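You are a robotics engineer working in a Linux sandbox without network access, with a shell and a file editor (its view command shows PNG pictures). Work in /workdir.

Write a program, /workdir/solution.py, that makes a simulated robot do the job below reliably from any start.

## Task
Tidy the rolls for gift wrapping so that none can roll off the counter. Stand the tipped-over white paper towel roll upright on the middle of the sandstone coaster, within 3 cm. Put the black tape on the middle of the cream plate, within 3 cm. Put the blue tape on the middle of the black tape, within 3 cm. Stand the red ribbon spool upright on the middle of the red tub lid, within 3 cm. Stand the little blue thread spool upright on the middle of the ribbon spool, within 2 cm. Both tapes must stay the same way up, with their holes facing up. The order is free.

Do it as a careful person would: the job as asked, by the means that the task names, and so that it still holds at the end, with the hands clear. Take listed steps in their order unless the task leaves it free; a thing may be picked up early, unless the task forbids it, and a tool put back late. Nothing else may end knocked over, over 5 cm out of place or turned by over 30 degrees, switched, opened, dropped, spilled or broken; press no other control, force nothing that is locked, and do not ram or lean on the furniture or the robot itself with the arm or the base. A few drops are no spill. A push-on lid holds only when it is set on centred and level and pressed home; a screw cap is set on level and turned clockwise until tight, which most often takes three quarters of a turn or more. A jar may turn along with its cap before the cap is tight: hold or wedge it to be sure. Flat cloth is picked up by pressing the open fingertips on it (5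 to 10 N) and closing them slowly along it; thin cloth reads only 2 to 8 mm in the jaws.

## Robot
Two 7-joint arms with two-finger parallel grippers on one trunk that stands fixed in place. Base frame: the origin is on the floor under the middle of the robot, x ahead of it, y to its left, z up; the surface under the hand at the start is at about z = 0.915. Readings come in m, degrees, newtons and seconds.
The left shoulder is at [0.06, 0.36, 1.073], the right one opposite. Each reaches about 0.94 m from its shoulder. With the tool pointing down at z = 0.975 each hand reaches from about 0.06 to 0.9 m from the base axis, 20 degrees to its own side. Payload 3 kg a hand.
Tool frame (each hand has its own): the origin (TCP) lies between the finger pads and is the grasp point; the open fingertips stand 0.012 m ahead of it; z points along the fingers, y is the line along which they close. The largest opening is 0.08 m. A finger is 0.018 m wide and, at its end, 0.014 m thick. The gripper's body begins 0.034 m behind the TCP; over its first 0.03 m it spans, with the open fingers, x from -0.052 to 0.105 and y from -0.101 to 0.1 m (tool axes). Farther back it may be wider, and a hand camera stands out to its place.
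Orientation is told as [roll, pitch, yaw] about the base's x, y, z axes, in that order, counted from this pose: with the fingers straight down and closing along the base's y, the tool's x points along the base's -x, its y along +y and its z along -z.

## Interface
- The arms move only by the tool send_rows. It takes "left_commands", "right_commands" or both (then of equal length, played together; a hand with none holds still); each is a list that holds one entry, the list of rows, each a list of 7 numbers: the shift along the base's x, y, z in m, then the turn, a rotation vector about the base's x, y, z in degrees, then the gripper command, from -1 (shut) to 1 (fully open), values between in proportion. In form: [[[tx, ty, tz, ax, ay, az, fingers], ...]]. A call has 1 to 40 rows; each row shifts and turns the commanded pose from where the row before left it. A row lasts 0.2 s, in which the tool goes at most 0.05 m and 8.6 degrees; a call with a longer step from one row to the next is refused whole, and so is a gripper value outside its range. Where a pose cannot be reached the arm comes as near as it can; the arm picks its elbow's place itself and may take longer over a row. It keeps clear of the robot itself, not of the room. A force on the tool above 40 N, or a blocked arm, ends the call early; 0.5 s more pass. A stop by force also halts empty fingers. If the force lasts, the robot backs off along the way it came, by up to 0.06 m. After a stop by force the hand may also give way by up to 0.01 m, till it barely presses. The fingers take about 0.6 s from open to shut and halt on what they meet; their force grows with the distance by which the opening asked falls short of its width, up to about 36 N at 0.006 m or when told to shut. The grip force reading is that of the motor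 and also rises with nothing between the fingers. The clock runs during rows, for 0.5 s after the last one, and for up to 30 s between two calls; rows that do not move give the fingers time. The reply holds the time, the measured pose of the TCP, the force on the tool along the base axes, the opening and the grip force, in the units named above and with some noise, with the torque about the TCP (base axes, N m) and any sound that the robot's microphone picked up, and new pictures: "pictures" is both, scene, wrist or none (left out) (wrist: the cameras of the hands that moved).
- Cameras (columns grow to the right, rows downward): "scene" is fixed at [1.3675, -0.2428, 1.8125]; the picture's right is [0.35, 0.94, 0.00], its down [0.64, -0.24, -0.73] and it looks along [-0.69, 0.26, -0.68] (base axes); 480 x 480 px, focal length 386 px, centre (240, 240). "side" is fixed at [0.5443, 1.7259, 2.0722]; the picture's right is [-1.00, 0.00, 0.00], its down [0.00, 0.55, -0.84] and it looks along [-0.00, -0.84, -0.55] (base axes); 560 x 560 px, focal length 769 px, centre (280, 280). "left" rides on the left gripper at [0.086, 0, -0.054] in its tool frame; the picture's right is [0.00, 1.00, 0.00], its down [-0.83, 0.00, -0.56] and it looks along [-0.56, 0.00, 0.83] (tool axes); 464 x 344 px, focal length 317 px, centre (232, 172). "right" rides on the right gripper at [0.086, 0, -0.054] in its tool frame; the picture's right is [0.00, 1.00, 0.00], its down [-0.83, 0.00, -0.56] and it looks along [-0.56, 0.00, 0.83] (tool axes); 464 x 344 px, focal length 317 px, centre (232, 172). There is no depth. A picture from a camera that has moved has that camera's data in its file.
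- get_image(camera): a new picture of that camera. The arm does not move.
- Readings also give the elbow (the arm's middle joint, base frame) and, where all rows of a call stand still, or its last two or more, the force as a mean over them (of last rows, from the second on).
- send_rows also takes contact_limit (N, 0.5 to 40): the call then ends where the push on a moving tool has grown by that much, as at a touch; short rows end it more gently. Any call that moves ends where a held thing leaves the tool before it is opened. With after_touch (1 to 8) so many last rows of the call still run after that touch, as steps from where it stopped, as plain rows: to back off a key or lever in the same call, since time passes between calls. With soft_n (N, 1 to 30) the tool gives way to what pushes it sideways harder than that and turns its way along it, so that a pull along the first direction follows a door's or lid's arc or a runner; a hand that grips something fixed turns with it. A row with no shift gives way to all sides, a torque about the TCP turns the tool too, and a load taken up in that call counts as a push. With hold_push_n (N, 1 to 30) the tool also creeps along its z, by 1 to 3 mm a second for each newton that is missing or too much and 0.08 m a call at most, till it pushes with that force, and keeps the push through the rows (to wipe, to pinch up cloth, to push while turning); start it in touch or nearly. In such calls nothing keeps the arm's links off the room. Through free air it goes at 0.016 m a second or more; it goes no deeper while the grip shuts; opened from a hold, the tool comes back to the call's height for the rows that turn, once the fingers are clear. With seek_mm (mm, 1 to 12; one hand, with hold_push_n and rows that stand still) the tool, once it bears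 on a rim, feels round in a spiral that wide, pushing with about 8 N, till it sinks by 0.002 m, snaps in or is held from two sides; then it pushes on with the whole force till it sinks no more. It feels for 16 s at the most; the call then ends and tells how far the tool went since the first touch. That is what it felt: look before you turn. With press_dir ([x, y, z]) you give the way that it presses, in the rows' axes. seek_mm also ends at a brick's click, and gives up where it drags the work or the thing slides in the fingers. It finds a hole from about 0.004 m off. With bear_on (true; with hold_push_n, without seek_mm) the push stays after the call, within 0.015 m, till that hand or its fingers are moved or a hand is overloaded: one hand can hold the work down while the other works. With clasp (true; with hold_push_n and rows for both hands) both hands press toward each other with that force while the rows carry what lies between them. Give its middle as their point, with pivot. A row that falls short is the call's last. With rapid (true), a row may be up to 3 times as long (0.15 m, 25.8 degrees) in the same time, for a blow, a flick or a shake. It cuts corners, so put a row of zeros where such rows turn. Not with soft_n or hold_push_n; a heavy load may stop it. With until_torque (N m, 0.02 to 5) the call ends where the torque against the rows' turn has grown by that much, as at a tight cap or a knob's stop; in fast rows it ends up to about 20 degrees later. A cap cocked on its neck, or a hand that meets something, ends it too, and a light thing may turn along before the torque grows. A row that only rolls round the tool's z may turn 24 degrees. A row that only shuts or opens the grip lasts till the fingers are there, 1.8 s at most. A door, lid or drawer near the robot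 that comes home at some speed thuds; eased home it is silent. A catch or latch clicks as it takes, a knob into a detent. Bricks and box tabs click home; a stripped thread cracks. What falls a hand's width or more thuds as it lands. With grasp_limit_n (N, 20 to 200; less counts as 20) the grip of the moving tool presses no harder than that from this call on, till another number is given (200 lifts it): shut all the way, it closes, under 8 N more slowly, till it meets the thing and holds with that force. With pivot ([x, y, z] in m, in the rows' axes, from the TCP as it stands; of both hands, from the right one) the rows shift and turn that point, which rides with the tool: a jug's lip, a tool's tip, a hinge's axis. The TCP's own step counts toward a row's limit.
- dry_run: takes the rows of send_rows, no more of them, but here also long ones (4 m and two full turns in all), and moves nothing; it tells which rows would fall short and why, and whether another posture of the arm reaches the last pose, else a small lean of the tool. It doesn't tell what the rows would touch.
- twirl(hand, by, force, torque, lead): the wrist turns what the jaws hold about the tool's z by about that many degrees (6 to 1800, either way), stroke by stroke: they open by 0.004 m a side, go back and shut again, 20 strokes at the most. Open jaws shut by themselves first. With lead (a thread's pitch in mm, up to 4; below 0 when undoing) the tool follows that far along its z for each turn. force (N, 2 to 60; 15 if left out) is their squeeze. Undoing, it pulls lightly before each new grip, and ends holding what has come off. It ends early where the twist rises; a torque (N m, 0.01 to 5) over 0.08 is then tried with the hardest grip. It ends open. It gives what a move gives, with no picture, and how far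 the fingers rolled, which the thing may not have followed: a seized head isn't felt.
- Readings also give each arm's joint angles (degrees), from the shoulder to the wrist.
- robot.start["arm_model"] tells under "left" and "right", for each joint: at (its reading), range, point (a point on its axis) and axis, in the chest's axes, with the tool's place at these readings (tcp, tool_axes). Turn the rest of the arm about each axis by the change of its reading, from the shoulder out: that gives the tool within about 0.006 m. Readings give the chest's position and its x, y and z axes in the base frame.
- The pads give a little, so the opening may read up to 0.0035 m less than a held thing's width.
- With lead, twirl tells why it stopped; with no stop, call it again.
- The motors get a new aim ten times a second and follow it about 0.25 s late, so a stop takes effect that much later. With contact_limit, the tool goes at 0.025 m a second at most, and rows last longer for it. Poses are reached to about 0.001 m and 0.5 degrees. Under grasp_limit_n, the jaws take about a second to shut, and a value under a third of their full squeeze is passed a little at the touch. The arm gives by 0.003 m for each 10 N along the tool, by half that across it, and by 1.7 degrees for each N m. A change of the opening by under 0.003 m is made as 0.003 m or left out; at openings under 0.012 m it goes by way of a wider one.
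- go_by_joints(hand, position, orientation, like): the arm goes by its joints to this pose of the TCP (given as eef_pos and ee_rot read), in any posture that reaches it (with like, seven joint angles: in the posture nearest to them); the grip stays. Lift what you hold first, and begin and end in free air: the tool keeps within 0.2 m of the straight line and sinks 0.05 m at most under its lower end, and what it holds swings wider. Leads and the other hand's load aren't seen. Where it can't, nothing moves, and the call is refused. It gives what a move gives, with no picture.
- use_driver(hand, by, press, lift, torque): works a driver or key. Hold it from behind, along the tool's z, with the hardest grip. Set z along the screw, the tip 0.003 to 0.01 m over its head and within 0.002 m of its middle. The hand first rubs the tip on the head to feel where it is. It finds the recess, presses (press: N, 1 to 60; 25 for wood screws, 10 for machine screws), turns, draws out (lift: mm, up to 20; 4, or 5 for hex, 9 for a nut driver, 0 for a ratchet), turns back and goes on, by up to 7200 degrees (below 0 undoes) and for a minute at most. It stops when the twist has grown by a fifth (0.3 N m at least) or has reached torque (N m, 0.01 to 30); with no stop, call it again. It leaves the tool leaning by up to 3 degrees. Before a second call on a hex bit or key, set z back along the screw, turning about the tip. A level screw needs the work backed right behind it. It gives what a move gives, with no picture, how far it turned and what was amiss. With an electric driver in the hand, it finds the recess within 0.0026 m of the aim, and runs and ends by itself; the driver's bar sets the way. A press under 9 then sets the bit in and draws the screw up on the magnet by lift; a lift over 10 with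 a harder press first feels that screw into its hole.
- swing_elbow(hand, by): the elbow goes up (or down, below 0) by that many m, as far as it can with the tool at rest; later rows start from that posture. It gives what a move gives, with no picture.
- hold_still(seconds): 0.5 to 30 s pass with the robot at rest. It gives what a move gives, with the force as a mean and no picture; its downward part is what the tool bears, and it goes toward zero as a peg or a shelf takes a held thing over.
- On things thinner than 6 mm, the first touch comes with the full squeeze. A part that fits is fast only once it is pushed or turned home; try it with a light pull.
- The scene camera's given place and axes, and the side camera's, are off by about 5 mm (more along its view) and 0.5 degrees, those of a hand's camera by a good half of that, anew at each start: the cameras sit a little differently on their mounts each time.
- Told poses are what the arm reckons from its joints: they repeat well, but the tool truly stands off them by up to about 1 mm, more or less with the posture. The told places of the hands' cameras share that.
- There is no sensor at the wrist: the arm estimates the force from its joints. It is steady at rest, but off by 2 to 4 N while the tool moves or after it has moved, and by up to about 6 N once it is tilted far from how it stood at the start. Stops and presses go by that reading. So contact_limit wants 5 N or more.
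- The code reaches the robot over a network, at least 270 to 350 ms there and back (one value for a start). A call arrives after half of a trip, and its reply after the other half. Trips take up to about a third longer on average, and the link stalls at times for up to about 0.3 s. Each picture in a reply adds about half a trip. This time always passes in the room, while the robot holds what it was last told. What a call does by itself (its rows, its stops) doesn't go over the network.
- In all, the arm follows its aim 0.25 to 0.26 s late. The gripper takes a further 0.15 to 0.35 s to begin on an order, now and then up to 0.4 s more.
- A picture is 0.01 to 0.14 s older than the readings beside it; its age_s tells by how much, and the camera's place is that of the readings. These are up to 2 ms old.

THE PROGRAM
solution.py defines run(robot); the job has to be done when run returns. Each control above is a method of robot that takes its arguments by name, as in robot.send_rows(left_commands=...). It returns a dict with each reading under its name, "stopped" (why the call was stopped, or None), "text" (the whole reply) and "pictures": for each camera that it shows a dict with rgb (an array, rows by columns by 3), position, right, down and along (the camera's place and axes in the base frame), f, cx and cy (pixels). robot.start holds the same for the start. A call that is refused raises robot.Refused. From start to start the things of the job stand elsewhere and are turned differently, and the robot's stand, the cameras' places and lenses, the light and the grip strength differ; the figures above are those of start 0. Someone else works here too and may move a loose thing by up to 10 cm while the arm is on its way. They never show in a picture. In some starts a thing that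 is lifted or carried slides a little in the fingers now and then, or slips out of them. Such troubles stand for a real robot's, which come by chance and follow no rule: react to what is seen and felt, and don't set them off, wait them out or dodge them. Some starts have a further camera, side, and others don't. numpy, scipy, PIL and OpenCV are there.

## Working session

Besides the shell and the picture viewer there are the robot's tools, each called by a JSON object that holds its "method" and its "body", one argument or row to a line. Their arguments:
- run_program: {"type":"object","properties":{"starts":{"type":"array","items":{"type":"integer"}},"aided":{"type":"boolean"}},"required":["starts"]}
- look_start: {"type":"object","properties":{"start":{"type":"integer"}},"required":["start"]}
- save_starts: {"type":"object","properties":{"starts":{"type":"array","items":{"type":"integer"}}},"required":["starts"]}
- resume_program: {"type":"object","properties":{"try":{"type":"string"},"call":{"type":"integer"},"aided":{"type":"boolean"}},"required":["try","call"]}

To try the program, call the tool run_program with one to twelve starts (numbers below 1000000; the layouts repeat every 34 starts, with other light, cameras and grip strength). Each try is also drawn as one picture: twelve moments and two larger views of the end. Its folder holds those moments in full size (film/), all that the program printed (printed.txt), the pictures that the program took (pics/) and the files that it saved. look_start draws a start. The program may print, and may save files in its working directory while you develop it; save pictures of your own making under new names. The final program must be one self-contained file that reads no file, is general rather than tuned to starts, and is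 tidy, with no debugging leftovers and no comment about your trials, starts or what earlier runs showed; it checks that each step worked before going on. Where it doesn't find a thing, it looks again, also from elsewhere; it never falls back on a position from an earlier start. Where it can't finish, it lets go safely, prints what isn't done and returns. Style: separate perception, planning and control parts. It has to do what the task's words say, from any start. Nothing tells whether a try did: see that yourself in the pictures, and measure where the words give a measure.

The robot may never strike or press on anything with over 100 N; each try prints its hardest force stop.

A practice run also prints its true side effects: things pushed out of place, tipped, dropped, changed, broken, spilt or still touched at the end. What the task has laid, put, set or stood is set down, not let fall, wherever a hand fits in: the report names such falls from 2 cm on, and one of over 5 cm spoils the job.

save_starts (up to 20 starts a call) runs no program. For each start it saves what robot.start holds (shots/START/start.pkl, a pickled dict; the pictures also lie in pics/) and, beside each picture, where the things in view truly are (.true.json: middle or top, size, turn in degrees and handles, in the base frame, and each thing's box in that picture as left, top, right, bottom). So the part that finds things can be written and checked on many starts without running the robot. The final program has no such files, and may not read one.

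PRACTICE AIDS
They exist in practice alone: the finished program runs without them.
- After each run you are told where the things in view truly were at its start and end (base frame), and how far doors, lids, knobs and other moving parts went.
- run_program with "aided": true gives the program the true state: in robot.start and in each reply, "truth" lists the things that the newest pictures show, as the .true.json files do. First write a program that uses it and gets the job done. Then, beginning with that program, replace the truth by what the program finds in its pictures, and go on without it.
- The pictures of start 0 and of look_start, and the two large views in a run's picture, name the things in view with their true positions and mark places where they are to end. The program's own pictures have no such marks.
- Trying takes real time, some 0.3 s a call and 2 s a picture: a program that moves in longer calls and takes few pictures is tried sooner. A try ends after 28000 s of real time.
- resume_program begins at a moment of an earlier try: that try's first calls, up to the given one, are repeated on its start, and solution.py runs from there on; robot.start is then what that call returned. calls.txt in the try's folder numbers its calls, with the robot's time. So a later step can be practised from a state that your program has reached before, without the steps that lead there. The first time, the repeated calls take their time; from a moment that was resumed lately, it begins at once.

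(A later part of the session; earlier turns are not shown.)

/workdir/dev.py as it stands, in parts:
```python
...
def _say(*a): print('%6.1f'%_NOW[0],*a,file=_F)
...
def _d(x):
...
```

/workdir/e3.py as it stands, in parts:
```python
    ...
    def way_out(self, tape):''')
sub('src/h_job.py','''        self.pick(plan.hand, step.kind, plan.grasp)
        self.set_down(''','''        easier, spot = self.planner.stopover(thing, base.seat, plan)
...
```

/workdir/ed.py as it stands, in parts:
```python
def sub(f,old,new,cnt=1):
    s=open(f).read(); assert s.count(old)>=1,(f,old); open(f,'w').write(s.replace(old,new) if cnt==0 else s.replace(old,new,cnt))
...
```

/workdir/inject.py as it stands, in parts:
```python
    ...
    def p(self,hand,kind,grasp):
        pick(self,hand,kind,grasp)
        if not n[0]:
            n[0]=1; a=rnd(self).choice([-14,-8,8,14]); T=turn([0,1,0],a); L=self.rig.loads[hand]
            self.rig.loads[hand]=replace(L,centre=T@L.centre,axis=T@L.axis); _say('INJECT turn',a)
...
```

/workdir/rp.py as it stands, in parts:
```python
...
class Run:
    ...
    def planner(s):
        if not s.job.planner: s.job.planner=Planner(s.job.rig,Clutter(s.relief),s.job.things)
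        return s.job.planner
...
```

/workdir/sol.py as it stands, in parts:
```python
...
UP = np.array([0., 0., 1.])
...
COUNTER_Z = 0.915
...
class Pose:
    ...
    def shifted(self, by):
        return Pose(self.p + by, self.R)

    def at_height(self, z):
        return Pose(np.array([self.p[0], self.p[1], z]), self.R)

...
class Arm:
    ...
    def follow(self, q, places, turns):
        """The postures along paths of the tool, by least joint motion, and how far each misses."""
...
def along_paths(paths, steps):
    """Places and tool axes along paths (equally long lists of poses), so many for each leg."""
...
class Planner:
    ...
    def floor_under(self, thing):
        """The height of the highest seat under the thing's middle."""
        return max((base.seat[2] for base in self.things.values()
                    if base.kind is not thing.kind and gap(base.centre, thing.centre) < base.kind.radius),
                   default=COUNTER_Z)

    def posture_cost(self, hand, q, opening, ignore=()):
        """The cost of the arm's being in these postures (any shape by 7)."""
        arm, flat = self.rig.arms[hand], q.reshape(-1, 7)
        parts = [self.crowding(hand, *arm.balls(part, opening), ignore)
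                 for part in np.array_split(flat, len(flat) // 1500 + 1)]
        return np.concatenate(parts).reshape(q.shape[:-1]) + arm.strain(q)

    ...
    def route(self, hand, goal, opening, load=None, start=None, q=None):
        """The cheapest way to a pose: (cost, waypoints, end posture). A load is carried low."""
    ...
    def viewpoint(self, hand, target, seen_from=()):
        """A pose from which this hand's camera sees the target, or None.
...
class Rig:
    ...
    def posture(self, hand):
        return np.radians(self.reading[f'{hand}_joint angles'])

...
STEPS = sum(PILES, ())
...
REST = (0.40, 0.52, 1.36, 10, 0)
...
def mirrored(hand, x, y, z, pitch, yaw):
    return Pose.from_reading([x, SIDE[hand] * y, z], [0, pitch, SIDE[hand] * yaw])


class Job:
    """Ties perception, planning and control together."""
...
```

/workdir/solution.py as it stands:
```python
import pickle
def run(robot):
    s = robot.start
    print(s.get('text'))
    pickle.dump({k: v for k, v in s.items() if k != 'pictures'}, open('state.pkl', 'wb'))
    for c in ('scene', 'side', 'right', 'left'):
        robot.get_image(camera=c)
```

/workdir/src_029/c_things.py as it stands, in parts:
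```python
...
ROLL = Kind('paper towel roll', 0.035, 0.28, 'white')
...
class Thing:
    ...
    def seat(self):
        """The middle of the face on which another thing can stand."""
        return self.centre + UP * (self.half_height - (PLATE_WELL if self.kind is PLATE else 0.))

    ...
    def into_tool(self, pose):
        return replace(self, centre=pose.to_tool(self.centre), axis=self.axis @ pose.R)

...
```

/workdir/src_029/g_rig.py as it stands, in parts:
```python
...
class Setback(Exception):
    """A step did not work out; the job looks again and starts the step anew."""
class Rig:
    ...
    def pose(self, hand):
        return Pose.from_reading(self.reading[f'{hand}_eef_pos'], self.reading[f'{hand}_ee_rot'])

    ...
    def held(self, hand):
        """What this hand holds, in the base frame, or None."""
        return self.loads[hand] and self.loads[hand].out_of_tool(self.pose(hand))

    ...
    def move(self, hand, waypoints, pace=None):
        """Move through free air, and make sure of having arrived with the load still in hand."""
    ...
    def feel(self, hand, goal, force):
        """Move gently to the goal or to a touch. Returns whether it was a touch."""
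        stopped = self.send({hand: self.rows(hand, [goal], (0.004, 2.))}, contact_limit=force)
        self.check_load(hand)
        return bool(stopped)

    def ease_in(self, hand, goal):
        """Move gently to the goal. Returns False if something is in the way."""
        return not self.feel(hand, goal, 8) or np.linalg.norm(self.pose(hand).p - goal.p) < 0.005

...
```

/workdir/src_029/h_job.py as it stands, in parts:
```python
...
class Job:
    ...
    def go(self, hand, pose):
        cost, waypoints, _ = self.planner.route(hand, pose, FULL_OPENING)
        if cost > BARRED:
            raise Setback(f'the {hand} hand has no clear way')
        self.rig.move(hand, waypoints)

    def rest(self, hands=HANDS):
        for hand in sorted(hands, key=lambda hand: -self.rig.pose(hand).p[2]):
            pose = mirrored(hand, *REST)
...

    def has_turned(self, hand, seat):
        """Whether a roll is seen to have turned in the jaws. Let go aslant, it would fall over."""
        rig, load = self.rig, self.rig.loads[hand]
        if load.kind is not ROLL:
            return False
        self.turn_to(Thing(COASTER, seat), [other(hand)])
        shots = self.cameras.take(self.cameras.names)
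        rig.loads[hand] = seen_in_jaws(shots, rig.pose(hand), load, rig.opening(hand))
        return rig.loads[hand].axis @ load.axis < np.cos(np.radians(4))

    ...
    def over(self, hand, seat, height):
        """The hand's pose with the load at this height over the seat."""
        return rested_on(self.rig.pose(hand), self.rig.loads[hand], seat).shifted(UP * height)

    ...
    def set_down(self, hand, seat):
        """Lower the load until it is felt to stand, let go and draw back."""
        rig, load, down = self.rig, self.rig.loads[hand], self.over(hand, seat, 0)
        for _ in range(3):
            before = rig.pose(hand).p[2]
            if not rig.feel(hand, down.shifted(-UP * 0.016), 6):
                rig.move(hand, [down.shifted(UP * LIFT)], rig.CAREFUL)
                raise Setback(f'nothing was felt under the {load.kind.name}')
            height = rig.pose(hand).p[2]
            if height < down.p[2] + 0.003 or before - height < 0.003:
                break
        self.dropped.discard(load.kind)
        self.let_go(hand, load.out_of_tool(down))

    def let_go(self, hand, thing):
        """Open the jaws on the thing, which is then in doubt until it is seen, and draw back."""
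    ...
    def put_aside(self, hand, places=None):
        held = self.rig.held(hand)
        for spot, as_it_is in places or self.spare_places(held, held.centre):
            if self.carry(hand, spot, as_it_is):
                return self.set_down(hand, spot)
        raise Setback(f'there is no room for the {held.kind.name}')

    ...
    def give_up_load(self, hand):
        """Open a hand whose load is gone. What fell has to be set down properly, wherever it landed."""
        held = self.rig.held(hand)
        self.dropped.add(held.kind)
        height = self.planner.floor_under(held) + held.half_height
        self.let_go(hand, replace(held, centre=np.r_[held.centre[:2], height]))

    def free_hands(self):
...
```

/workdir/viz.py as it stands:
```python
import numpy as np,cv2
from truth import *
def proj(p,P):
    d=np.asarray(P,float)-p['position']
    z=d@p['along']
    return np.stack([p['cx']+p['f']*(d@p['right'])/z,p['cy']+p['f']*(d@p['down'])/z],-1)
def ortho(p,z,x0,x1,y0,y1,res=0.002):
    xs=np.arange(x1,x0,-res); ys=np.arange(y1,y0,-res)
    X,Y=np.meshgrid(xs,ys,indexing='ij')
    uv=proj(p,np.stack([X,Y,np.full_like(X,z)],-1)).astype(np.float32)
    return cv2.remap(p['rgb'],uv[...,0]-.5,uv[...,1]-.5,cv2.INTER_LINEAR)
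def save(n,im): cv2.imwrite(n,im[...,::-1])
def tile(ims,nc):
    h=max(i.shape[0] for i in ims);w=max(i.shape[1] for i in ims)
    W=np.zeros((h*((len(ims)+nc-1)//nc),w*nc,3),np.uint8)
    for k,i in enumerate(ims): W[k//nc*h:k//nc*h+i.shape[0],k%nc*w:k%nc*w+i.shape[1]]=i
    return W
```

{"method": "resume_program", "body": {
  "try": "030_start227",
  "call": 185,
  "aided": true
}}

```text
start 227: the program ran to its end; ended at 426 s after 4 calls; force stops 1, the hardest at 52 N; side effects: paper towel roll is still touched; picture: runs/032_start227/film.png
truly, at the start (base frame, m): paper towel roll middle [0.919, -0.428, 0.951], turned 76.0 degrees; sandstone coaster middle [0.7, -0.309, 0.918], turned 87.0 degrees; duct tape middle [0.56, -0.071, 0.939], turned -97.0 degrees; side plate middle [0.488, 0.132, 0.924], turned 176.0 degrees; masking tape middle [0.55, 0.347, 0.927], turned -156.0 degrees; ribbon spool middle [0.493, 0.534, 0.935], turned -53.0 degrees; food tub lid middle [0.872, 0.464, 1.013], turned -179.0 degrees; thread spool middle [0.668, 0.429, 0.931], turned -57.0 degrees; gift box lid middle [0.742, 0.009, 1.174], turned -72.0 degrees; pink gift box middle [0.742, 0.009, 1.118], turned -72.0 degrees; gift box lid middle [0.738, 0.005, 1.038], turned -81.0 degrees; pink gift box middle [0.738, 0.005, 0.981], turned -81.0 degrees
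truly, at the end (base frame, m): paper towel roll middle [0.5, -0.309, 1.055], turned 50.0 degrees; sandstone coaster middle [0.7, -0.309, 0.918], turned 87.0 degrees; duct tape middle [0.488, 0.132, 0.945], turned -65.0 degrees; side plate middle [0.488, 0.132, 0.924], turned 176.0 degrees; masking tape middle [0.489, 0.133, 0.982], turned -174.0 degrees; ribbon spool middle [0.872, 0.464, 1.038], turned -173.0 degrees; food tub lid middle [0.872, 0.464, 1.013], turned -179.0 degrees; thread spool middle [0.87, 0.466, 1.074], turned -56.0 degrees; ribbed tumbler middle [0.7, -0.438, 0.989], turned -14.0 degrees; gift box lid middle [0.738, 0.005, 1.038], turned -81.0 degrees; pink gift box middle [0.742, 0.009, 1.118], turned -72.0 degrees; pink gift box middle [0.738, 0.005, 0.981], turned -81.0 degrees; gift box lid middle [0.742, 0.009, 1.174], turned -72.0 degrees; paper towel middle [0.83, -0.532, 0.915], its own corners [[0.739, -0.597, 0.915], [0.739, -0.597, 0.916], [0.834, -0.421, 0.916], [0.834, -0.421, 0.915]], 58% lying open; ribbed tumbler middle [0.455, -0.735, 1.001], turned -47.0 degrees
time_s: 423.4
left_eef_pos: [0.4006, 0.5198, 1.3607]
left_ee_rot: [0.0, 9.8, -0.5]
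left_force: [-1.8, 0.2, -0.4]
left_ft_torque: [-0.06, -0.15, -0.14]
left_grip_width: 0.0587
left_grasp_force: 0.0
left_joint angles: [-10.5, -19.8, -8.8, 94.2, -6.7, 114.5, -21.4]
left_elbow: [0.0279, 0.367, 1.398]
right_eef_pos: [0.4972, -0.3046, 1.0744]
right_ee_rot: [-178.3, 82.9, -59.0]
right_force: [0.8, -2.5, 4.2]
right_ft_torque: [0.23, -0.17, 0.2]
right_grip_width: 0.0545
right_grasp_force: 34.6
right_joint angles: [60.8, -1.2, -23.7, 146.6, -87.8, 100.7, -34.5]
right_elbow: [0.1221, -0.316, 1.3909]
right joints allow a turn about the tool's z of: [150.0, -170.0]
chest position: [-0.0002, 0.0, 1.0729]
chest axes: [[1.0, 0.0, 0.0], [0.0, 1.0, 0.0], [0.0, 0.0, 1.0]]
heard: thud
stops so far: 1, the hardest at 52 N
stopped in row 33 (right hand): the force on the tool passed its limit at 52 N (the readings are from after the stop); the commanded pose is now the measured one
```

```bash
cd /workdir && cp final_030.py solution.py && ls runs/032_start227 runs/032_start227/pics && python - <<'EOF'
import glob,cv2,numpy as np
fs=sorted(glob.glob('runs/032_start227/pics/*.png'))
ims=[cv2.resize(cv2.imread(f),(560,int(560*cv2.imread(f).shape[0]/cv2.imread(f).shape[1]))) for f in fs[-4:]]
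ims=[np.pad(i,((0,560-i.shape[0]),(0,0),(0,0))) for i in ims]
cv2.imwrite('v.png',np.vstack([np.hstack(ims[:2]),np.hstack(ims[2:])])); print(fs)
EOF
```

```text
runs/032_start227:
calls.txt
film
film.png
pics
printed.txt
solution.py
state.pkl

runs/032_start227/pics:
221_scene.json
221_scene.png
222_side.json
222_side.png
223_right.json
223_right.png
224_left.json
224_left.png
['runs/032_start227/pics/221_scene.png', 'runs/032_start227/pics/222_side.png', 'runs/032_start227/pics/223_right.png', 'runs/032_start227/pics/224_left.png']
```

View /workdir/v.png

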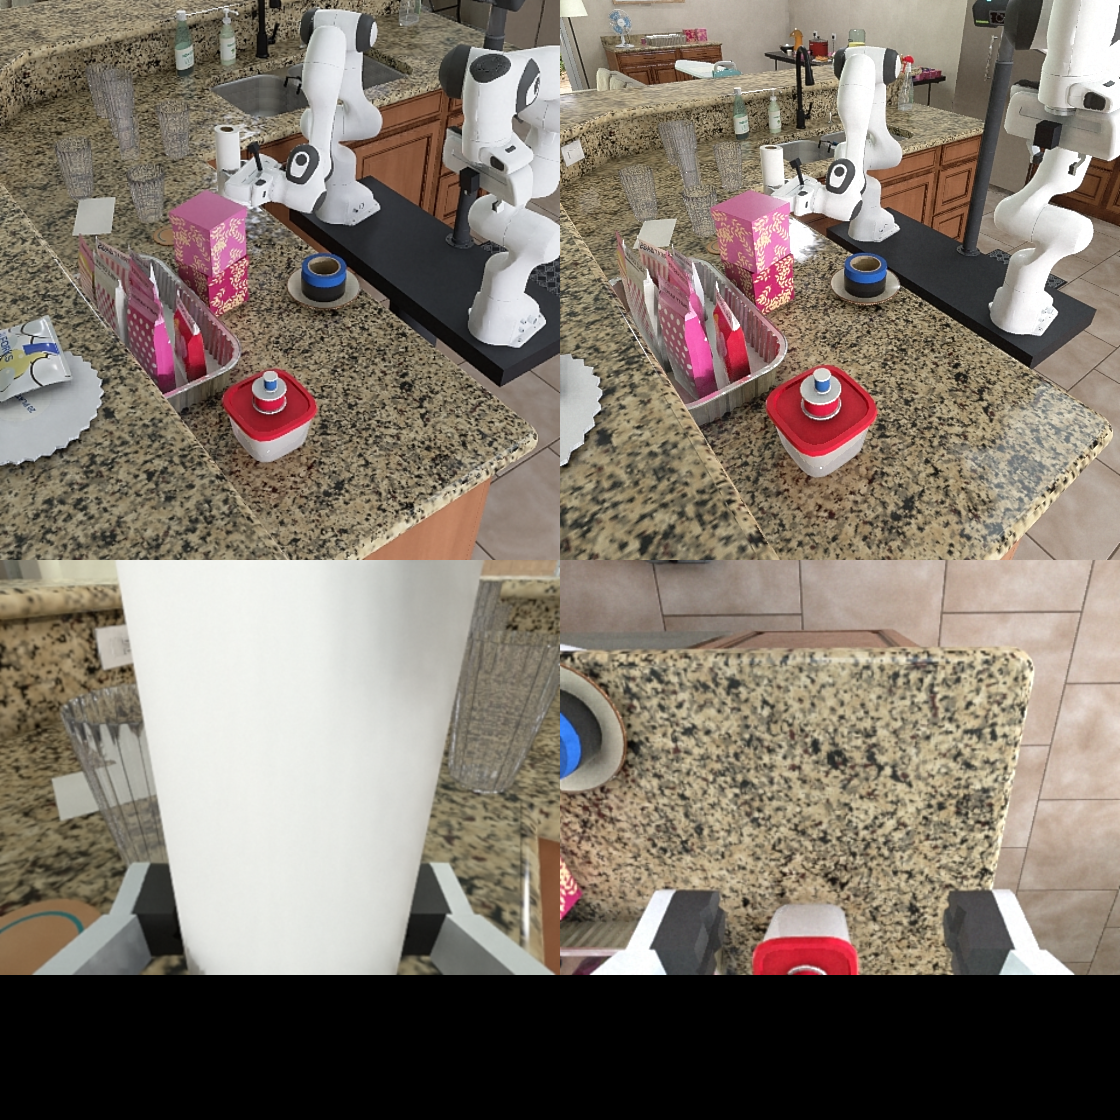

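```bash
cd /workdir && ls runs/030_start227/pics/*.png | sed 's/.*\///' | tr '\n' ' ' | cut -c1000-2400; echo; cat runs/030_start227/pics/245_side.json | head -c 600; cp runs/032_start227/solution.py solution.py
```

```text
92_right.png 194_right.png 200_right.png 201_scene.png 202_side.png 204_right.png 205_scene.png 206_side.png 222_right.png 225_right.png 229_right.png 230_scene.png 231_side.png 233_right.png 234_scene.png 235_side.png 242_left.png 243_right.png 244_scene.png 245_side.png 247_left.png 248_right.png 249_scene.png 250_side.png 252_left.png 253_right.png 254_scene.png 255_side.png 261_left.png 262_right.png 268_left.png 269_scene.png 270_side.png 272_left.png 273_scene.png 274_side.png 276_right.png 277_scene.png 278_side.png 

{"position": [1.1688, 0.8942, 1.6253], "right": [-0.7913, 0.6114, 0.0], "down": [0.3405, 0.4407, -0.8306], "along": [-0.5078, -0.6573, -0.5569], "f": 449.8, "cx": 280.0, "cy": 280.0, "age_s": 0.064}
```

{"method": "resume_program", "body": {
  "try": "030_start227",
  "call": 183,
  "aided": true
}}

```text
start 227: the program ran to its end; ended at 404 s after 4 calls; force stops 0; side effects: paper towel roll is still touched; picture: runs/033_start227/film.png
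truly, at the start (base frame, m): paper towel roll middle [0.919, -0.428, 0.951], turned 76.0 degrees; sandstone coaster middle [0.7, -0.309, 0.918], turned 87.0 degrees; duct tape middle [0.56, -0.071, 0.939], turned -97.0 degrees; side plate middle [0.488, 0.132, 0.924], turned 176.0 degrees; masking tape middle [0.55, 0.347, 0.927], turned -156.0 degrees; ribbon spool middle [0.493, 0.534, 0.935], turned -53.0 degrees; food tub lid middle [0.872, 0.464, 1.013], turned -179.0 degrees; thread spool middle [0.668, 0.429, 0.931], turned -57.0 degrees; gift box lid middle [0.742, 0.009, 1.174], turned -72.0 degrees; pink gift box middle [0.742, 0.009, 1.118], turned -72.0 degrees; gift box lid middle [0.738, 0.005, 1.038], turned -81.0 degrees; pink gift box middle [0.738, 0.005, 0.981], turned -81.0 degrees
truly, at the end (base frame, m): paper towel roll middle [0.905, -0.477, 0.951], turned 73.0 degrees; sandstone coaster middle [0.7, -0.309, 0.918], turned 87.0 degrees; duct tape middle [0.488, 0.132, 0.945], turned -65.0 degrees; side plate middle [0.488, 0.132, 0.924], turned 176.0 degrees; masking tape middle [0.489, 0.133, 0.982], turned -174.0 degrees; ribbon spool middle [0.872, 0.464, 1.038], turned -173.0 degrees; food tub lid middle [0.872, 0.464, 1.013], turned -179.0 degrees; thread spool middle [0.87, 0.466, 1.074], turned -56.0 degrees; paper towel middle [0.83, -0.533, 0.915], its own corners [[0.739, -0.598, 0.915], [0.739, -0.598, 0.916], [0.834, -0.422, 0.916], [0.834, -0.422, 0.915]], 57% lying open; ribbed tumbler middle [0.7, -0.438, 0.989], turned -14.0 degrees; ribbed tumbler middle [0.82, -0.67, 1.001], turned -31.0 degrees; treat bags pack middle [0.955, -0.07, 1.02], turned -76.0 degrees; cake candles pack middle [0.906, -0.04, 1.008], turned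 -84.0 degrees; tall glass middle [0.59, -0.805, 0.994], turned -90.0 degrees; paper straws pack middle [1.02, -0.055, 1.041], turned -94.0 degrees
time_s: 401.9
left_eef_pos: [0.4007, 0.5198, 1.3607]
left_ee_rot: [0.0, 9.8, -0.5]
left_force: [-1.1, 0.4, 0.9]
left_mean force: [-1.1, 0.36, 0.86]
left_ft_torque: [-0.08, -0.08, -0.03]
left_grip_width: 0.0587
left_grasp_force: 0.0
left_joint angles: [-10.5, -19.7, -8.8, 94.2, -6.7, 114.5, -21.4]
left_elbow: [0.028, 0.3668, 1.3979]
right_eef_pos: [0.8482, -0.4604, 0.9565]
right_ee_rot: [-0.1, 6.2, 164.1]
right_force: [0.9, 2.9, 0.6]
right_mean force: [0.85, 2.95, 0.52]
right_ft_torque: [-0.35, -0.08, -0.01]
right_grip_width: 0.0545
right_grasp_force: 32.9
right_joint angles: [-1.2, 51.0, -9.9, 59.8, 7.7, 63.6, -174.3]
right_elbow: [0.3562, -0.3812, 1.2091]
right joints allow a turn about the tool's z of: [310.0, -40.0]
chest position: [-0.0002, 0.0, 1.0729]
chest axes: [[1.0, 0.0, 0.0], [0.0, 1.0, 0.0], [0.0, 0.0, 1.0]]
```

```bash
cd /workdir && cp -r src src_030 && python - <<'EOF'
from ed import *
sub('src/g_rig.py','''    def ease_in(self, hand, goal):''','''    def touch(self, hand, goal, expected=0.):
        """Feel toward the goal. A touch counts if it is as low as expected, or is felt there twice."""
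        before = self.pose(hand).p
        while self.feel(hand, goal, 6):
            now = self.pose(hand).p
            if now[2] < expected + 0.003 or np.linalg.norm(now - before) < 0.003:
                return True
            before = now
        return False

    def ease_in(self, hand, goal):''')
sub('src/h_job.py','''    def has_turned(self, hand, seat):
        """Whether a roll is seen to have turned in the jaws. Let go aslant, it would fall over."""
        rig, load = self.rig, self.rig.loads[hand]
        if load.kind is not ROLL:
            return False
''','''    def has_slid(self, hand, goal, seat):
        """Whether the roll has slid down in the jaws, so that it stands before the hand is at the goal."""
        rig = self.rig
        if not rig.touch(hand, goal):
            return False
        rig.loads[hand] = rig.held(hand).resting_at(seat[2]).into_tool(rig.pose(hand))
        rig.move(hand, [rig.pose(hand).shifted(UP * LIFT)], rig.CAREFUL)
        return True

    def has_turned(self, hand, seat):
        """Whether the roll is seen to have turned in the jaws. Let go aslant, it would fall over."""
        rig, load = self.rig, self.rig.loads[hand]
''')
sub('src/h_job.py','''            self.rig.move(hand, waypoints)
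            if not self.has_turned(hand, seat):
                return True
''','''            if self.rig.loads[hand].kind is not ROLL:
                self.rig.move(hand, waypoints)
                return True
            self.rig.move(hand, waypoints[:-1])
            if not (self.has_slid(hand, waypoints[-1], seat) or self.has_turned(hand, seat)):
                return True
''')
sub('src/h_job.py','''        for _ in range(3):
            before = rig.pose(hand).p[2]
            if not rig.feel(hand, down.shifted(-UP * 0.016), 6):
                rig.move(hand, [down.shifted(UP * LIFT)], rig.CAREFUL)
                raise Setback(f'nothing was felt under the {load.kind.name}')
            height = rig.pose(hand).p[2]
            if height < down.p[2] + 0.003 or before - height < 0.003:
                break
''','''        if not rig.touch(hand, down.shifted(-UP * 0.016), down.p[2]):
            rig.move(hand, [down.shifted(UP * LIFT)], rig.CAREFUL)
            raise Setback(f'nothing was felt under the {load.kind.name}')
''')
sub('src/h_job.py','''        held = self.rig.held(hand)
        self.rig.feel(hand, self.over(hand, np.r_[held.centre[:2], COUNTER_Z], -0.02), 6)
        self.dropped.add(held.kind)
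        self.let_go(hand, self.rig.held(hand))
''','''        held = self.rig.held(hand)
        self.rig.touch(hand, self.over(hand, held.centre, 0).at_height(COUNTER_Z))
        self.dropped.add(held.kind)
        self.let_go(hand, self.rig.held(hand))
''')
sub('src/h_job.py','''        height = self.planner.floor_under(held) + held.half_height
        self.let_go(hand, replace(held, centre=np.r_[held.centre[:2], height]))
''','''        self.let_go(hand, held.resting_at(self.planner.floor_under(held)))
''')
EOF
grep -n "class Thing" -A62 src/c_things.py; cat inject.py
```

```text
44:class Thing:
45-    """Where a thing is: its middle, its axis and (for the lid) its turn about that axis."""
46-    kind: Kind
47-    centre: np.ndarray
48-    axis: np.ndarray = field(default_factory=UP.copy)
49-    spin: float = 0.
50-    quality: float = 1.
51-    weight: float = 0.
52-
53-    @property
54-    def lean(self):
55-        return float(np.degrees(np.arccos(min(1., abs(self.axis[2])))))
56-
57-    @property
58-    def half_height(self):
59-        """How far it extends above and below its middle."""
60-        up = min(1., abs(self.axis[2]))
61-        return self.kind.height / 2 * up + self.kind.radius * np.sqrt(1 - up * up)
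62-
63-    @property
64-    def seat(self):
65-        """The middle of the face on which another thing can stand."""
66-        return self.centre + UP * (self.half_height - (PLATE_WELL if self.kind is PLATE else 0.))
67-
68-    def rims(self, margin=0., count=16):
69-        """Points round both of its ends."""
70-        angles = np.linspace(0, 2 * np.pi, count, endpoint=False)[:, None]
71-        a, b = across(self.axis)
72-        ring = (self.kind.radius + margin) * (np.cos(angles) * a + np.sin(angles) * b)
73-        end = self.axis * (self.kind.height / 2 + margin)
74-        return self.centre + np.r_[ring + end, ring - end]
75-
76-    def into_tool(self, pose):
77-        return replace(self, centre=pose.to_tool(self.centre), axis=self.axis @ pose.R)
78-
79-    def out_of_tool(self, pose):
80-        return replace(self, centre=pose.to_base(self.centre), axis=pose.R @ self.axis)
81-
82-
83-def ramp(x, low, high):
84-    return np.clip((x - low) / (high - low), 0, 1)
85-
86-
87-def counter_colour(shot):
88-    """The mean colour of the speckled counter in this shot; None where too little of it shows."""
89-    small = cv2.resize(shot.rgb, None, fx=0.5, fy=0.5, interpolation=cv2.INTER_AREA) + np.float32(1)
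90-    mean = cv2.GaussianBlur(small, (0, 0), 5)
91-    grain = cv2.GaussianBlur(np.abs(small - cv2.GaussianBlur(small, (0, 0), 3))[..., 1], (0, 0), 5)
92-    r, g, b = np.moveaxis(mean, 2, 0)
93-    speckled = ((grain > 0.09 * g) & (r > 0.98 * g) & (r < 1.3 * g) & (b > 0.68 * g) & (b < 0.9 * r)
94-                & (cv2.erode(shot.usable, np.ones((21, 21), np.uint8))[::2, ::2] > 0))
95-    return np.median(mean[speckled], axis=0) if speckled.mean() > 0.08 else None
96-
97-
98-def sort_colours(shot, counter):
99-    """For each colour name, how well each pixel fits it (0 to 255), relative to the counter.
100-
101-    The counter may look dim from a shadow on it alone, which makes nothing else less black.
102-    """
103-    now = counter_colour(shot)
104-    exposure = 1. if now is None else float(now.mean() / counter.mean())
105-    ratio = cv2.GaussianBlur(shot.rgb, (0, 0), 0.7) / (counter * exposure).astype(np.float32)
106-    light = ratio.mean(axis=2)

# ---- fault injection ----
PILES=PILES[2:]; STEPS=sum(PILES,())
def _inject():
    pick,set_down=Job.pick,Job.set_down; n=[0,0]
    def rnd(self): return np.random.default_rng(int(abs(self.rig.robot.start['left_eef_pos'][0])*1e5)+sum(n))
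    def p(self,hand,kind,grasp):
        pick(self,hand,kind,grasp)
        if not n[0]:
            n[0]=1; a=rnd(self).choice([-14,-8,8,14]); T=turn([0,1,0],a); L=self.rig.loads[hand]
            self.rig.loads[hand]=replace(L,centre=T@L.centre,axis=T@L.axis); _say('INJECT turn',a)
    def s(self,hand,seat):
        _say('TRUE before set_down',_TRUE['paper towel roll'],_d(self.rig.held(hand)))
        if not n[1] and gap(seat,self.things[COASTER].centre)<0.02:
            n[1]=1; held=self.rig.held(hand); pose=self.rig.pose(hand)
            b=bearing(np.array([0.75,0.,0])-seat)+rnd(self).uniform(-50,50); _say('INJECT fall toward',b)
            T=turn(np.cross(UP,heading(b)),19); foot=held.centre-UP*0.14
            self.rig.move(hand,[Pose(foot+T@(pose.p-foot)+0.012*UP,T@pose.R)],self.rig.CAREFUL)
            self.rig.feel(hand,self.rig.pose(hand).shifted(-0.06*UP),6)
            return self.let_go(hand,Thing(ROLL,seat+0.14*UP))
        set_down(self,hand,seat)
    Job.pick,Job.set_down=p,s
_inject()
```

```bash
cd /workdir && python - <<'EOF'
from ed import *
sub('src/c_things.py','''    def into_tool(self, pose):''','''    def resting_at(self, level):
        return replace(self, centre=np.r_[self.centre[:2], level + self.half_height])

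    def into_tool(self, pose):''')
sub('src/h_job.py','''        self.rig.touch(hand, self.over(hand, held.centre, 0).at_height(COUNTER_Z))
''','''        down = self.over(hand, np.r_[held.centre[:2], COUNTER_Z], 0)
        if not self.rig.touch(hand, down):
            self.rig.touch(hand, down.at_height(COUNTER_Z))
''')
sub('src/h_job.py','''            if self.rig.loads[hand].kind is not ROLL:
''','''            if as_it_is or self.rig.loads[hand].kind is not ROLL:
''')
EOF
cat > inject2.py <<'EOF'

# ---- fault injection ----
PILES=PILES[2:]; STEPS=sum(PILES,())
def _inject():
    f=Job.has_slid; n=[0]
    def g(self,hand,goal,seat):
        if not n[0]:
            n[0]=1; h=self.rig.held(hand); d=0.07
            self.rig.loads[hand]=replace(h,centre=h.centre+d*h.axis*np.sign(h.axis[2])).into_tool(self.rig.pose(hand)); goal=goal.shifted(-d*UP); _say('INJECT slide')
        r=f(self,hand,goal,seat); _say('has_slid',r,_d(self.rig.held(hand))); return r
    Job.has_slid=g
_inject()
EOF
sh build.sh dev; cat inject2.py >> solution.py; awk 'length>110' sol.py; python -c "import sol"
```

```text
(no output)
```

{"method": "run_program", "body": {
  "starts": [23,9,20,2],
  "aided": true
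}}

```text
start 23: the program ran to its end; ended at 174 s after 79 calls; force stops 0; side effects: none; picture: runs/034_start23/film.png
truly, at the start (base frame, m): paper towel roll middle [0.919, -0.428, 0.951], turned 76.0 degrees; sandstone coaster middle [0.7, -0.309, 0.918], turned 87.0 degrees; duct tape middle [0.56, -0.071, 0.939], turned -97.0 degrees; side plate middle [0.488, 0.132, 0.924], turned 176.0 degrees; masking tape middle [0.55, 0.347, 0.927], turned -156.0 degrees; ribbon spool middle [0.493, 0.534, 0.935], turned -53.0 degrees; food tub lid middle [0.872, 0.464, 1.013], turned -179.0 degrees; thread spool middle [0.668, 0.429, 0.931], turned -57.0 degrees; gift box lid middle [0.742, 0.009, 1.174], turned -72.0 degrees; pink gift box middle [0.742, 0.009, 1.118], turned -72.0 degrees; gift box lid middle [0.738, 0.005, 1.038], turned -81.0 degrees; pink gift box middle [0.738, 0.005, 0.981], turned -81.0 degrees
truly, at the end (base frame, m): paper towel roll middle [0.7, -0.31, 1.062], turned -1.0 degrees; sandstone coaster middle [0.7, -0.309, 0.918], turned 87.0 degrees; duct tape middle [0.56, -0.071, 0.939], turned -97.0 degrees; side plate middle [0.488, 0.132, 0.924], turned 176.0 degrees; masking tape middle [0.55, 0.347, 0.927], turned -156.0 degrees; ribbon spool middle [0.493, 0.534, 0.935], turned -53.0 degrees; food tub lid middle [0.872, 0.464, 1.013], turned -179.0 degrees; thread spool middle [0.668, 0.429, 0.931], turned -57.0 degrees; ribbed tumbler middle [0.455, -0.735, 1.001], turned -47.0 degrees
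Done: the paper towel roll upright on the middle of the coaster

start 9: the program ran to its end; ended at 175 s after 71 calls; force stops 0; side effects: none; picture: runs/034_start9/film.png
truly, at the start (base frame, m): paper towel roll middle [0.819, -0.478, 0.951], turned 76.0 degrees; sandstone coaster middle [0.643, -0.316, 0.918], turned -130.0 degrees; duct tape middle [0.417, -0.271, 0.939], turned 0.0 degrees; side plate middle [0.41, -0.021, 0.924], turned -28.0 degrees; masking tape middle [0.61, 0.219, 0.927], turned -169.0 degrees; ribbon spool middle [0.419, 0.448, 0.935], turned 84.0 degrees; food tub lid middle [0.857, 0.405, 1.013], turned -47.0 degrees; thread spool middle [0.483, 0.373, 0.931], turned -17.0 degrees; gift box lid middle [0.642, -0.041, 1.174], turned -72.0 degrees; pink gift box middle [0.642, -0.041, 1.118], turned -72.0 degrees; gift box lid middle [0.638, -0.045, 1.038], turned -81.0 degrees; pink gift box middle [0.638, -0.045, 0.981], turned -81.0 degrees; cake candles pack middle [0.806, -0.09, 1.008], turned -84.0 degrees; ribbed tumbler middle [0.6, -0.488, 0.989], turned -14.0 degrees; treat bags pack middle [0.855, -0.12, 1.02], turned -76.0 degrees; balloons pack middle [0.82, 0.17, 1.024], turned -100.0 degrees
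truly, at the end (base frame, m): paper towel roll middle [0.391, -0.439, 1.055], turned -72.0 degrees; sandstone coaster middle [0.643, -0.316, 0.918], turned -130.0 degrees; duct tape middle [0.417, -0.271, 0.939], turned 0.0 degrees; side plate middle [0.41, -0.021, 0.924], turned -28.0 degrees; masking tape middle [0.61, 0.219, 0.927], turned -169.0 degrees; ribbon spool middle [0.419, 0.448, 0.935], turned 84.0 degrees; food tub lid middle [0.857, 0.405, 1.013], turned -47.0 degrees; thread spool middle [0.483, 0.373, 0.931], turned -17.0 degrees; ribbed tumbler middle [0.6, -0.488, 0.989], turned -14.0 degrees
151 s: the left hand did not arrive (out of reach)
152 s: the left hand did not arrive (out of reach)
154 s: the left hand did not arrive (out of reach)
155 s: the left hand did not arrive (out of reach)
156 s: the left hand did not arrive (out of reach)
157 s: the left hand did not arrive (out of reach)
158 s: the left hand did not arrive (out of reach)
160 s: the left hand did not arrive (out of reach)
NOT done: the paper towel roll upright on the middle of the coaster

start 20: the program ran to its end; ended at 166 s after 77 calls; force stops 0; side effects: none; picture: runs/034_start20/film.png
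truly, at the start (base frame, m): paper towel roll middle [0.869, -0.478, 0.951], turned 76.0 degrees; sandstone coaster middle [0.57, -0.199, 0.918], turned -52.0 degrees; duct tape middle [0.48, -0.424, 0.939], turned -90.0 degrees; side plate middle [0.449, 0.041, 0.924], turned -69.0 degrees; masking tape middle [0.668, 0.13, 0.927], turned 6.0 degrees; ribbon spool middle [0.636, 0.397, 0.935], turned -71.0 degrees; food tub lid middle [0.826, 0.425, 1.013], turned 11.0 degrees; thread spool middle [0.424, 0.419, 0.931], turned -104.0 degrees; gift box lid middle [0.692, -0.041, 1.174], turned -72.0 degrees; pink gift box middle [0.692, -0.041, 1.118], turned -72.0 degrees; gift box lid middle [0.688, -0.045, 1.038], turned -81.0 degrees; pink gift box middle [0.688, -0.045, 0.981], turned -81.0 degrees; ribbed tumbler middle [0.65, -0.488, 0.989], turned -14.0 degrees; cake candles pack middle [0.856, -0.09, 1.008], turned -84.0 degrees; treat bags pack middle [0.905, -0.12, 1.02], turned -76.0 degrees
truly, at the end (base frame, m): paper towel roll middle [0.571, -0.198, 1.062], turned 63.0 degrees; sandstone coaster middle [0.57, -0.199, 0.918], turned -52.0 degrees; duct tape middle [0.48, -0.424, 0.939], turned -90.0 degrees; side plate middle [0.449, 0.041, 0.924], turned -69.0 degrees; masking tape middle [0.668, 0.13, 0.927], turned 6.0 degrees; ribbon spool middle [0.636, 0.397, 0.935], turned -71.0 degrees; food tub lid middle [0.826, 0.425, 1.013], turned 11.0 degrees; thread spool middle [0.424, 0.419, 0.931], turned -104.0 degrees
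Done: the paper towel roll upright on the middle of the coaster

start 2: the program ran to its end; ended at 152 s after 77 calls; force stops 0; side effects: none; picture: runs/034_start2/film.png
truly, at the start (base frame, m): paper towel roll middle [0.819, -0.428, 0.951], turned 76.0 degrees; sandstone coaster middle [0.627, -0.259, 0.918], turned -42.0 degrees; duct tape middle [0.395, -0.214, 0.939], turned 66.0 degrees; side plate middle [0.433, 0.064, 0.924], turned -85.0 degrees; masking tape middle [0.604, 0.367, 0.927], turned -47.0 degrees; ribbon spool middle [0.422, 0.285, 0.935], turned 50.0 degrees; food tub lid middle [0.848, 0.442, 1.013], turned 88.0 degrees; thread spool middle [0.341, 0.536, 0.931], turned 30.0 degrees; gift box lid middle [0.642, 0.009, 1.174], turned -72.0 degrees; pink gift box middle [0.642, 0.009, 1.118], turned -72.0 degrees; gift box lid middle [0.638, 0.005, 1.038], turned -81.0 degrees; pink gift box middle [0.638, 0.005, 0.981], turned -81.0 degrees; cake candles pack middle [0.806, -0.04, 1.008], turned -84.0 degrees; treat bags pack middle [0.855, -0.07, 1.02], turned -76.0 degrees; paper straws pack middle [0.92, -0.055, 1.041], turned -94.0 degrees; streamers pack middle [0.857, 0.09, 1.036], turned -90.0 degrees
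truly, at the end (base frame, m): paper towel roll middle [0.626, -0.26, 1.062], turned 3.0 degrees; sandstone coaster middle [0.627, -0.259, 0.918], turned -42.0 degrees; duct tape middle [0.395, -0.214, 0.939], turned 66.0 degrees; side plate middle [0.433, 0.064, 0.924], turned -85.0 degrees; masking tape middle [0.604, 0.367, 0.927], turned -47.0 degrees; ribbon spool middle [0.422, 0.285, 0.935], turned 50.0 degrees; food tub lid middle [0.848, 0.442, 1.013], turned 88.0 degrees; thread spool middle [0.341, 0.536, 0.931], turned 30.0 degrees; ribbed tumbler middle [0.355, -0.735, 1.001], turned -47.0 degrees; ribbed tumbler middle [0.6, -0.438, 0.989], turned -14.0 degrees
Done: the paper towel roll upright on the middle of the coaster
```

```bash
cd /workdir && sed -n '/attempt paper/,$p' runs/034_start9/log.txt | cut -c1-185 | head -64; grep -h -A4 INJECT runs/034_start{23,20,2}/log.txt | cut -c1-170
```

```text
  33.8 attempt paper towel roll
  33.8   transfer paper towel roll (642 -314 922) -> <plan 30 right g(818 -476 957)(0 -6 -14) r(635 -312 1062)(0 84 166)> 9.2s
  33.8   transfer paper towel roll (390 -440 915) -> <plan 17 right g(818 -476 957)(0 6 166) r(390 -433 1055)(-180 84 -89)> 31.7s
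  33.8 pick right paper towel roll 
  70.6   #28 send r 24 (801 -472 1124) (0 6 166) q (-8 35 -0 62 -0 77 -174) F (-2 0 2) w 80.0/0 
  70.6   track paper towel roll [ri29 sc30 si31] -> <paper towel roll (818 -476 950) l90 b-13 q0.67 w0.73 err(-1 2 -1) t90> 0.4s
  75.1   #32 send r 8 (812 -475 1016) (0 6 167) q (-9 39 0 71 -1 64 -175) F (-2 -1 2) w 80.0/0 
  75.1   track paper towel roll [ri33 sc34 si35] -> <paper towel roll (818 -476 950) l90 b-13 q0.67 w0.73 err(-1 2 -1) t90> 0.4s
  78.1   #36 send r 1 (813 -475 1010) (-0 6 167) q (-9 40 1 71 -1 64 -176) F (-2 -1 0) w 80.0/0 
  81.8   #37 send r 14 (819 -476 956) (-0 6 167) q (-8 44 -1 72 1 58 -176) F (-1 0 1) w 80.0/0 
  83.7   #38 send r 1 (819 -476 956) (-0 6 167) q (-8 44 -1 72 1 58 -176) F (-1 1 1) w 54.9/34 
  85.3   #39 send r 4 (818 -476 1008) (0 6 167) q (-8 41 -1 70 0 64 -175) F (0 1 -1) w 54.2/37 
  85.3 put_aside right [[(390 -440 915) False]]
  85.3   best_release right -> [11.35 <(390 -434 1056)(-179 84 -87)>] 13.7s
 105.6   #40 send r 28 (390 -433 1157) (-180 84 -88) q (13 -23 13 155 -74 108 -47) F (-0 4 -2) w 54.2/36 
 105.6 INJECT slide
 112.1   #41 send r 31 (390 -434 1055) (180 84 -89) q (12 -7 14 156 -71 106 -30) F (1 2 -2) w 54.2/36 stopped in row 28 (right hand): the force on the tool changed by as mu
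 113.3   #42 send r 5 (390 -434 1055) (180 84 -89) q (12 -7 14 156 -71 106 -30) F (1 2 -1) w 54.2/37 stopped in row 2 (right hand): the force on the tool changed by as muc
 115.0   #43 send r 4 (390 -434 1105) (-178 84 -86) q (13 -16 14 156 -72 107 -38) F (-0 4 -4) w 54.2/37 
 115.0 has_slid True <paper towel roll (391 -440 1105) l0 b144 q0.67 w0.73 err(-0 -0 -1) t1>
 115.0   best_release right -> [0.50 <(389 -433 1055)(-179 84 -87)>] 2.4s
 118.6   #44 send r 2 (390 -433 1105) (179 84 -90) q (13 -16 14 156 -72 107 -38) F (1 4 -3) w 54.2/37 
 119.7   #45 send r 1 (390 -433 1104) (-178 84 -86) q (13 -15 14 156 -72 107 -38) F (0 5 -2) w 54.2/36 
 119.7 has_slid False <paper towel roll (390 -440 1104) l0 b144 q0.67 w0.73 err(0 -1 -1) t1>
 119.7   viewpoint left coaster -> <(597 -9 1336)(-0 -18 -116)> 0.2s
 124.7   #46 send l 18 (597 -9 1337) (0 -18 -116) q (22 37 16 26 9 114 -76) F (-1 0 3) w 80.0/0 
 124.7   has_turned right (390 -440 915) -> [ <paper towel roll (390 -440 1104) l0 b-105 q1.00 w0.00 err(-0 -1 0) t1>] 0.8s
 124.7 set_down right (390 -440 915)
 131.0   #51 send r 17 (389 -434 1055) (-178 84 -86) q (12 -7 14 156 -71 106 -30) F (2 4 -1) w 54.2/37 stopped in row 14 (right hand): the force on the tool changed by as mu
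 131.0 let_go right <paper towel roll (390 -440 1055) l0 b-105 q1.00 w0.00 err(1 -1 0) t1>
 132.4   #52 send r 1 (389 -433 1055) (-178 84 -86) q (12 -7 14 156 -71 106 -30) F (2 4 -1) w 80.0/0 
 133.5   #53 send r 1 (389 -420 1055) (-178 84 -86) q (13 -6 16 155 -69 108 -29) F (2 3 -2) w 80.0/0 
 135.4   #54 send r 4 (387 -374 1055) (-178 84 -86) q (16 -2 19 150 -63 112 -29) F (0 4 -1) w 80.0/0 
 137.1   #55 send r 3 (386 -314 1055) (-178 84 -86) q (20 3 23 143 -57 118 -27) F (2 0 -2) w 80.0/0 
 137.1 attempt paper towel roll
 137.1 find_again paper towel roll
 137.1   viewpoint right paper towel roll -> <(431 -504 1281)(20 22 44)> 0.2s
 141.9   #56 send r 18 (431 -504 1280) (20 22 44) q (1 -8 -16 94 -10 122 -58) F (0 -0 1) w 80.0/0 
 141.9   viewpoint right paper towel roll -> <(361 -272 1300)(33 11 -139)> 0.2s
 149.0   #58 send r 26 (360 -273 1298) (33 10 -139) q (51 -54 -7 136 -40 90 -175) F (0 2 1) w 80.0/0 
 149.0   find paper towel roll [ri57 ri59] -> <paper towel roll (390 -437 1055) l0 b0 q0.93 w1.47 err(-1 2 0) t0> 0.4s
 149.0   look_closely paper towel roll [ri57 ri59] -> None 0.2s
 151.2   #60 send l 24 (598 -8 1337) (0 -18 -116) q (23 39 15 23 10 116 -76) F (-0 0 1) w 80.0/0 
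 151.2 SETBACK in rest the left hand did not arrive (out of reach)
 151.2 attempt paper towel roll
 152.4   #61 send l 23 (597 -8 1338) (0 -18 -116) q (23 38 16 24 10 116 -76) F (-1 -1 1) w 80.0/0 
 152.4 SETBACK in rest the left hand did not arrive (out of reach)
 152.4 attempt paper towel roll
 153.7   #62 send l 19 (597 -8 1339) (0 -18 -116) q (22 38 16 25 10 115 -76) F (0 0 -0) w 80.0/0 
 153.7 SETBACK in rest the left hand did not arrive (out of reach)
 153.7 attempt paper towel roll
 154.9   #63 send l 19 (596 -7 1340) (0 -18 -116) q (22 37 16 25 10 115 -76) F (-0 1 0) w 80.0/0 
 154.9 SETBACK in rest the left hand did not arrive (out of reach)
 154.9 attempt paper towel roll
 156.0   #64 send l 23 (596 -7 1341) (0 -18 -116) q (22 37 16 26 10 115 -76) F (0 1 -1) w 80.0/0 
 156.0 SETBACK in rest the left hand did not arrive (out of reach)
 156.0 attempt paper towel roll
 157.3   #65 send l 30 (595 -7 1341) (0 -18 -116) q (22 36 16 26 10 115 -76) F (-0 2 -4) w 80.0/0 
 157.3 SETBACK in rest the left hand did not arrive (out of reach)
 157.3 attempt paper towel roll
 158.4   #66 send l 21 (594 -6 1342) (0 -18 -116) q (22 38 16 24 9 116 -76) F (-0 1 1) w 80.0/0 
 158.4 SETBACK in rest the left hand did not arrive (out of reach)
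 158.4 inspect
 159.8   #67 send l 22 (594 -6 1344) (0 -18 -115) q (22 36 16 27 9 114 -76) F (0 1 1) w 80.0/0 
 103.0 INJECT slide
 111.8   #41 send r 40 (695 -312 1166) (-3 -83 19) q (-11 -3 14 124 152 26 -155) F (0 -3 2) w 55.1/27 
 115.4   #42 send r 16 (696 -312 1122) (-3 -83 19) q (-11 -0 14 126 156 32 -161) F (-0 -3 3) w 55.1/27 stopped in row 13 (right hand): the force on the tool changed by as
 116.8   #43 send r 5 (694 -311 1122) (-4 -83 20) q (-11 -0 14 127 156 32 -161) F (-2 -2 4) w 55.1/27 stopped in row 3 (right hand): the force on the tool changed by as m
 118.5   #44 send r 4 (695 -311 1171) (-4 -84 20) q (-10 -4 14 124 152 26 -155) F (-2 -1 -1) w 55.1/26 
--
 102.6 INJECT slide
 111.0   #41 send r 40 (566 -204 1062) (178 -79 -132) q (-27 -3 31 152 138 80 -158) F (0 1 1) w 54.6/28 stopped in row 38 (right hand): the force on the tool changed by a
 112.3   #42 send r 6 (566 -204 1062) (178 -79 -132) q (-27 -3 31 152 138 80 -158) F (0 1 1) w 54.6/28 stopped in row 2 (right hand): the force on the tool changed by as 
 113.9   #43 send r 4 (566 -203 1112) (179 -79 -132) q (-26 -12 30 152 139 76 -150) F (-0 1 -1) w 54.6/28 
 113.9 has_slid True <paper towel roll (571 -198 1112) l0 b-13 q0.89 w0.64 err(1 0 0) t0>
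--
  90.5 INJECT slide
  94.3   #41 send r 18 (617 -257 1081) (-179 84 -14) q (9 -4 11 146 -142 65 -22) F (2 1 2) w 54.2/34 stopped in row 15 (right hand): the force on the tool changed by as m
  95.6   #42 send r 5 (617 -256 1081) (-179 84 -14) q (9 -4 11 146 -142 65 -22) F (2 1 2) w 54.2/34 stopped in row 2 (right hand): the force on the tool changed by as muc
  97.3   #43 send r 4 (617 -258 1130) (-179 84 -14) q (9 -10 10 144 -140 58 -26) F (2 2 -1) w 54.2/33 
  97.3 has_slid True <paper towel roll (624 -260 1112) l0 b-66 q0.60 w0.61 err(1 -1 -0) t0>
```

```bash
cd /workdir && cat > t_st.py <<'EOF'
from rp import *
r=Run('034',9); P=r.planner(); rig=r.job.rig
for n in (60,61,62,63,65):
    rows=np.array(r.calls[n][2]['left_commands'][0]); print(n,rows[0]*[1e3,1e3,1e3,1,1,1,1],rows[1]*[1e3,1e3,1e3,1,1,1,1],rows[2]*[1e3,1e3,1e3,1,1,1,1], r.calls[n][3]['stopped'],[k for k in r.calls[n][3] if 'left' not in k and 'right' not in k])
e=[e for e in r.states if e[2]=='viewpoint'][0]
a,kw=r.load(e); pose=P.viewpoint(*a,**kw); c,w,q=P.route('left',pose,0.08); print(pose.p,c,np.degrees(q))
e=[e for e in r.states if e[2]=='look_closely'][0]; r.load(e)
c,w,q=P.route('left',mirrored('left',*REST),0.08); print(c,[x.p for x in w])
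start=rig.pose('left'); places,turns=along_paths([[start,start]+w],(1,3,9,9,3))
post,miss=rig.arms['left'].follow(rig.posture('left')[None],places,turns); print(np.degrees(post[0,:,3]),miss[0]*1e3)
print(P.posture_cost('left',post,0.08))
EOF
python t_st.py; grep -h "send\|swin" runs/0{1[5-9],2,3}*/log.txt | grep -o "q ([-0-9 ]*)" | awk '{print $5}' | sort -n | uniq -c | head -22 | tr '\n' ';'; grep -l "out of reach" runs/*/log.txt runs/*/printed.txt
```

```text
60 [ 0.   0.  37.9  0.   0.   0.   1. ] [ 0.   0.  37.9  0.   0.   0.   1. ] [ 0.   0.  37.9  0.   0.   0.   1. ] None ['stopped', 'time_s', 'chest position', 'chest axes', 'truth', 'pictures']
61 [ 0.  0. 30.  0.  0.  0.  1.] [ 0.  0. 30.  0.  0.  0.  1.] [ 0.  0. 30.  0.  0.  0.  1.] None ['stopped', 'time_s', 'chest position', 'chest axes', 'truth', 'pictures']
62 [ 0.   0.  22.3  0.   0.   0.   1. ] [-0.522 33.214  0.     1.579  1.01   6.269  1.   ] [-0.522 33.214  0.     1.579  1.01   6.269  1.   ] None ['stopped', 'time_s', 'chest position', 'chest axes', 'truth', 'pictures']
63 [ 0.   0.  21.1  0.   0.   0.   1. ] [-0.515 33.222  0.     1.579  1.01   6.269  1.   ] [-0.515 33.222  0.     1.579  1.01   6.269  1.   ] None ['stopped', 'time_s', 'chest position', 'chest axes', 'truth', 'pictures']
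65 [ 0.     0.    36.667  0.     0.     0.     1.   ] [ 0.     0.    36.667  0.     0.     0.     1.   ] [ 0.     0.    36.667  0.     0.     0.     1.   ] None ['stopped', 'time_s', 'chest position', 'chest axes', 'truth', 'pictures']
[ 0.597 -0.009  1.336] 6.185729939819318 [ 21.507  34.535  15.676  30.802  10.108 112.543 -77.222]
1054.1988667866567 [array([ 0.598, -0.009,  1.45 ]), array([0.405, 0.221, 1.45 ]), array([0.4 , 0.52, 1.45]), array([0.4 , 0.52, 1.36])]
[22.208 29.087 23.209 23.209 35.27  35.27  33.707 34.613 53.351 61.254 68.473 73.397 77.415 77.691 77.546 76.999 76.062 74.743 73.038 70.927 68.376 65.323 75.97  84.7   92.336] [  0.087  27.536  83.781  98.814 245.814  43.632  24.418   0.039   1.365   3.963   0.764   0.144   0.061   0.011   0.011   0.011   0.012   0.013   0.017   0.024   0.038   0.076   0.484   0.088
   0.032]
[[1401.599 1050.772 1350.357 1350.357    4.094    1.386    2.106    1.671    0.       0.       0.       0.       0.       0.       0.       0.       0.       0.       0.       0.       0.
     0.       0.       0.       0.   ]]
      1 23;      2 24;      3 25;      3 26;      2 27;      1 32;      4 36;      4 37;      3 38;      2 39;     10 40;      4 41;     10 42;      7 43;     10 44;      6 45;      4 46;      6 47;     18 48;     10 49;     13 50;     14 51;runs/007_start21/log.txt
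runs/007_start22/log.txt
runs/008_start23/log.txt
runs/008_start25/log.txt
runs/009_start23/log.txt
runs/029_start9/log.txt
runs/034_start9/log.txt
runs/007_start21/printed.txt
runs/007_start22/printed.txt
runs/008_start23/printed.txt
runs/008_start25/printed.txt
runs/009_start23/printed.txt
runs/029_start9/printed.txt
runs/034_start9/printed.txt
```

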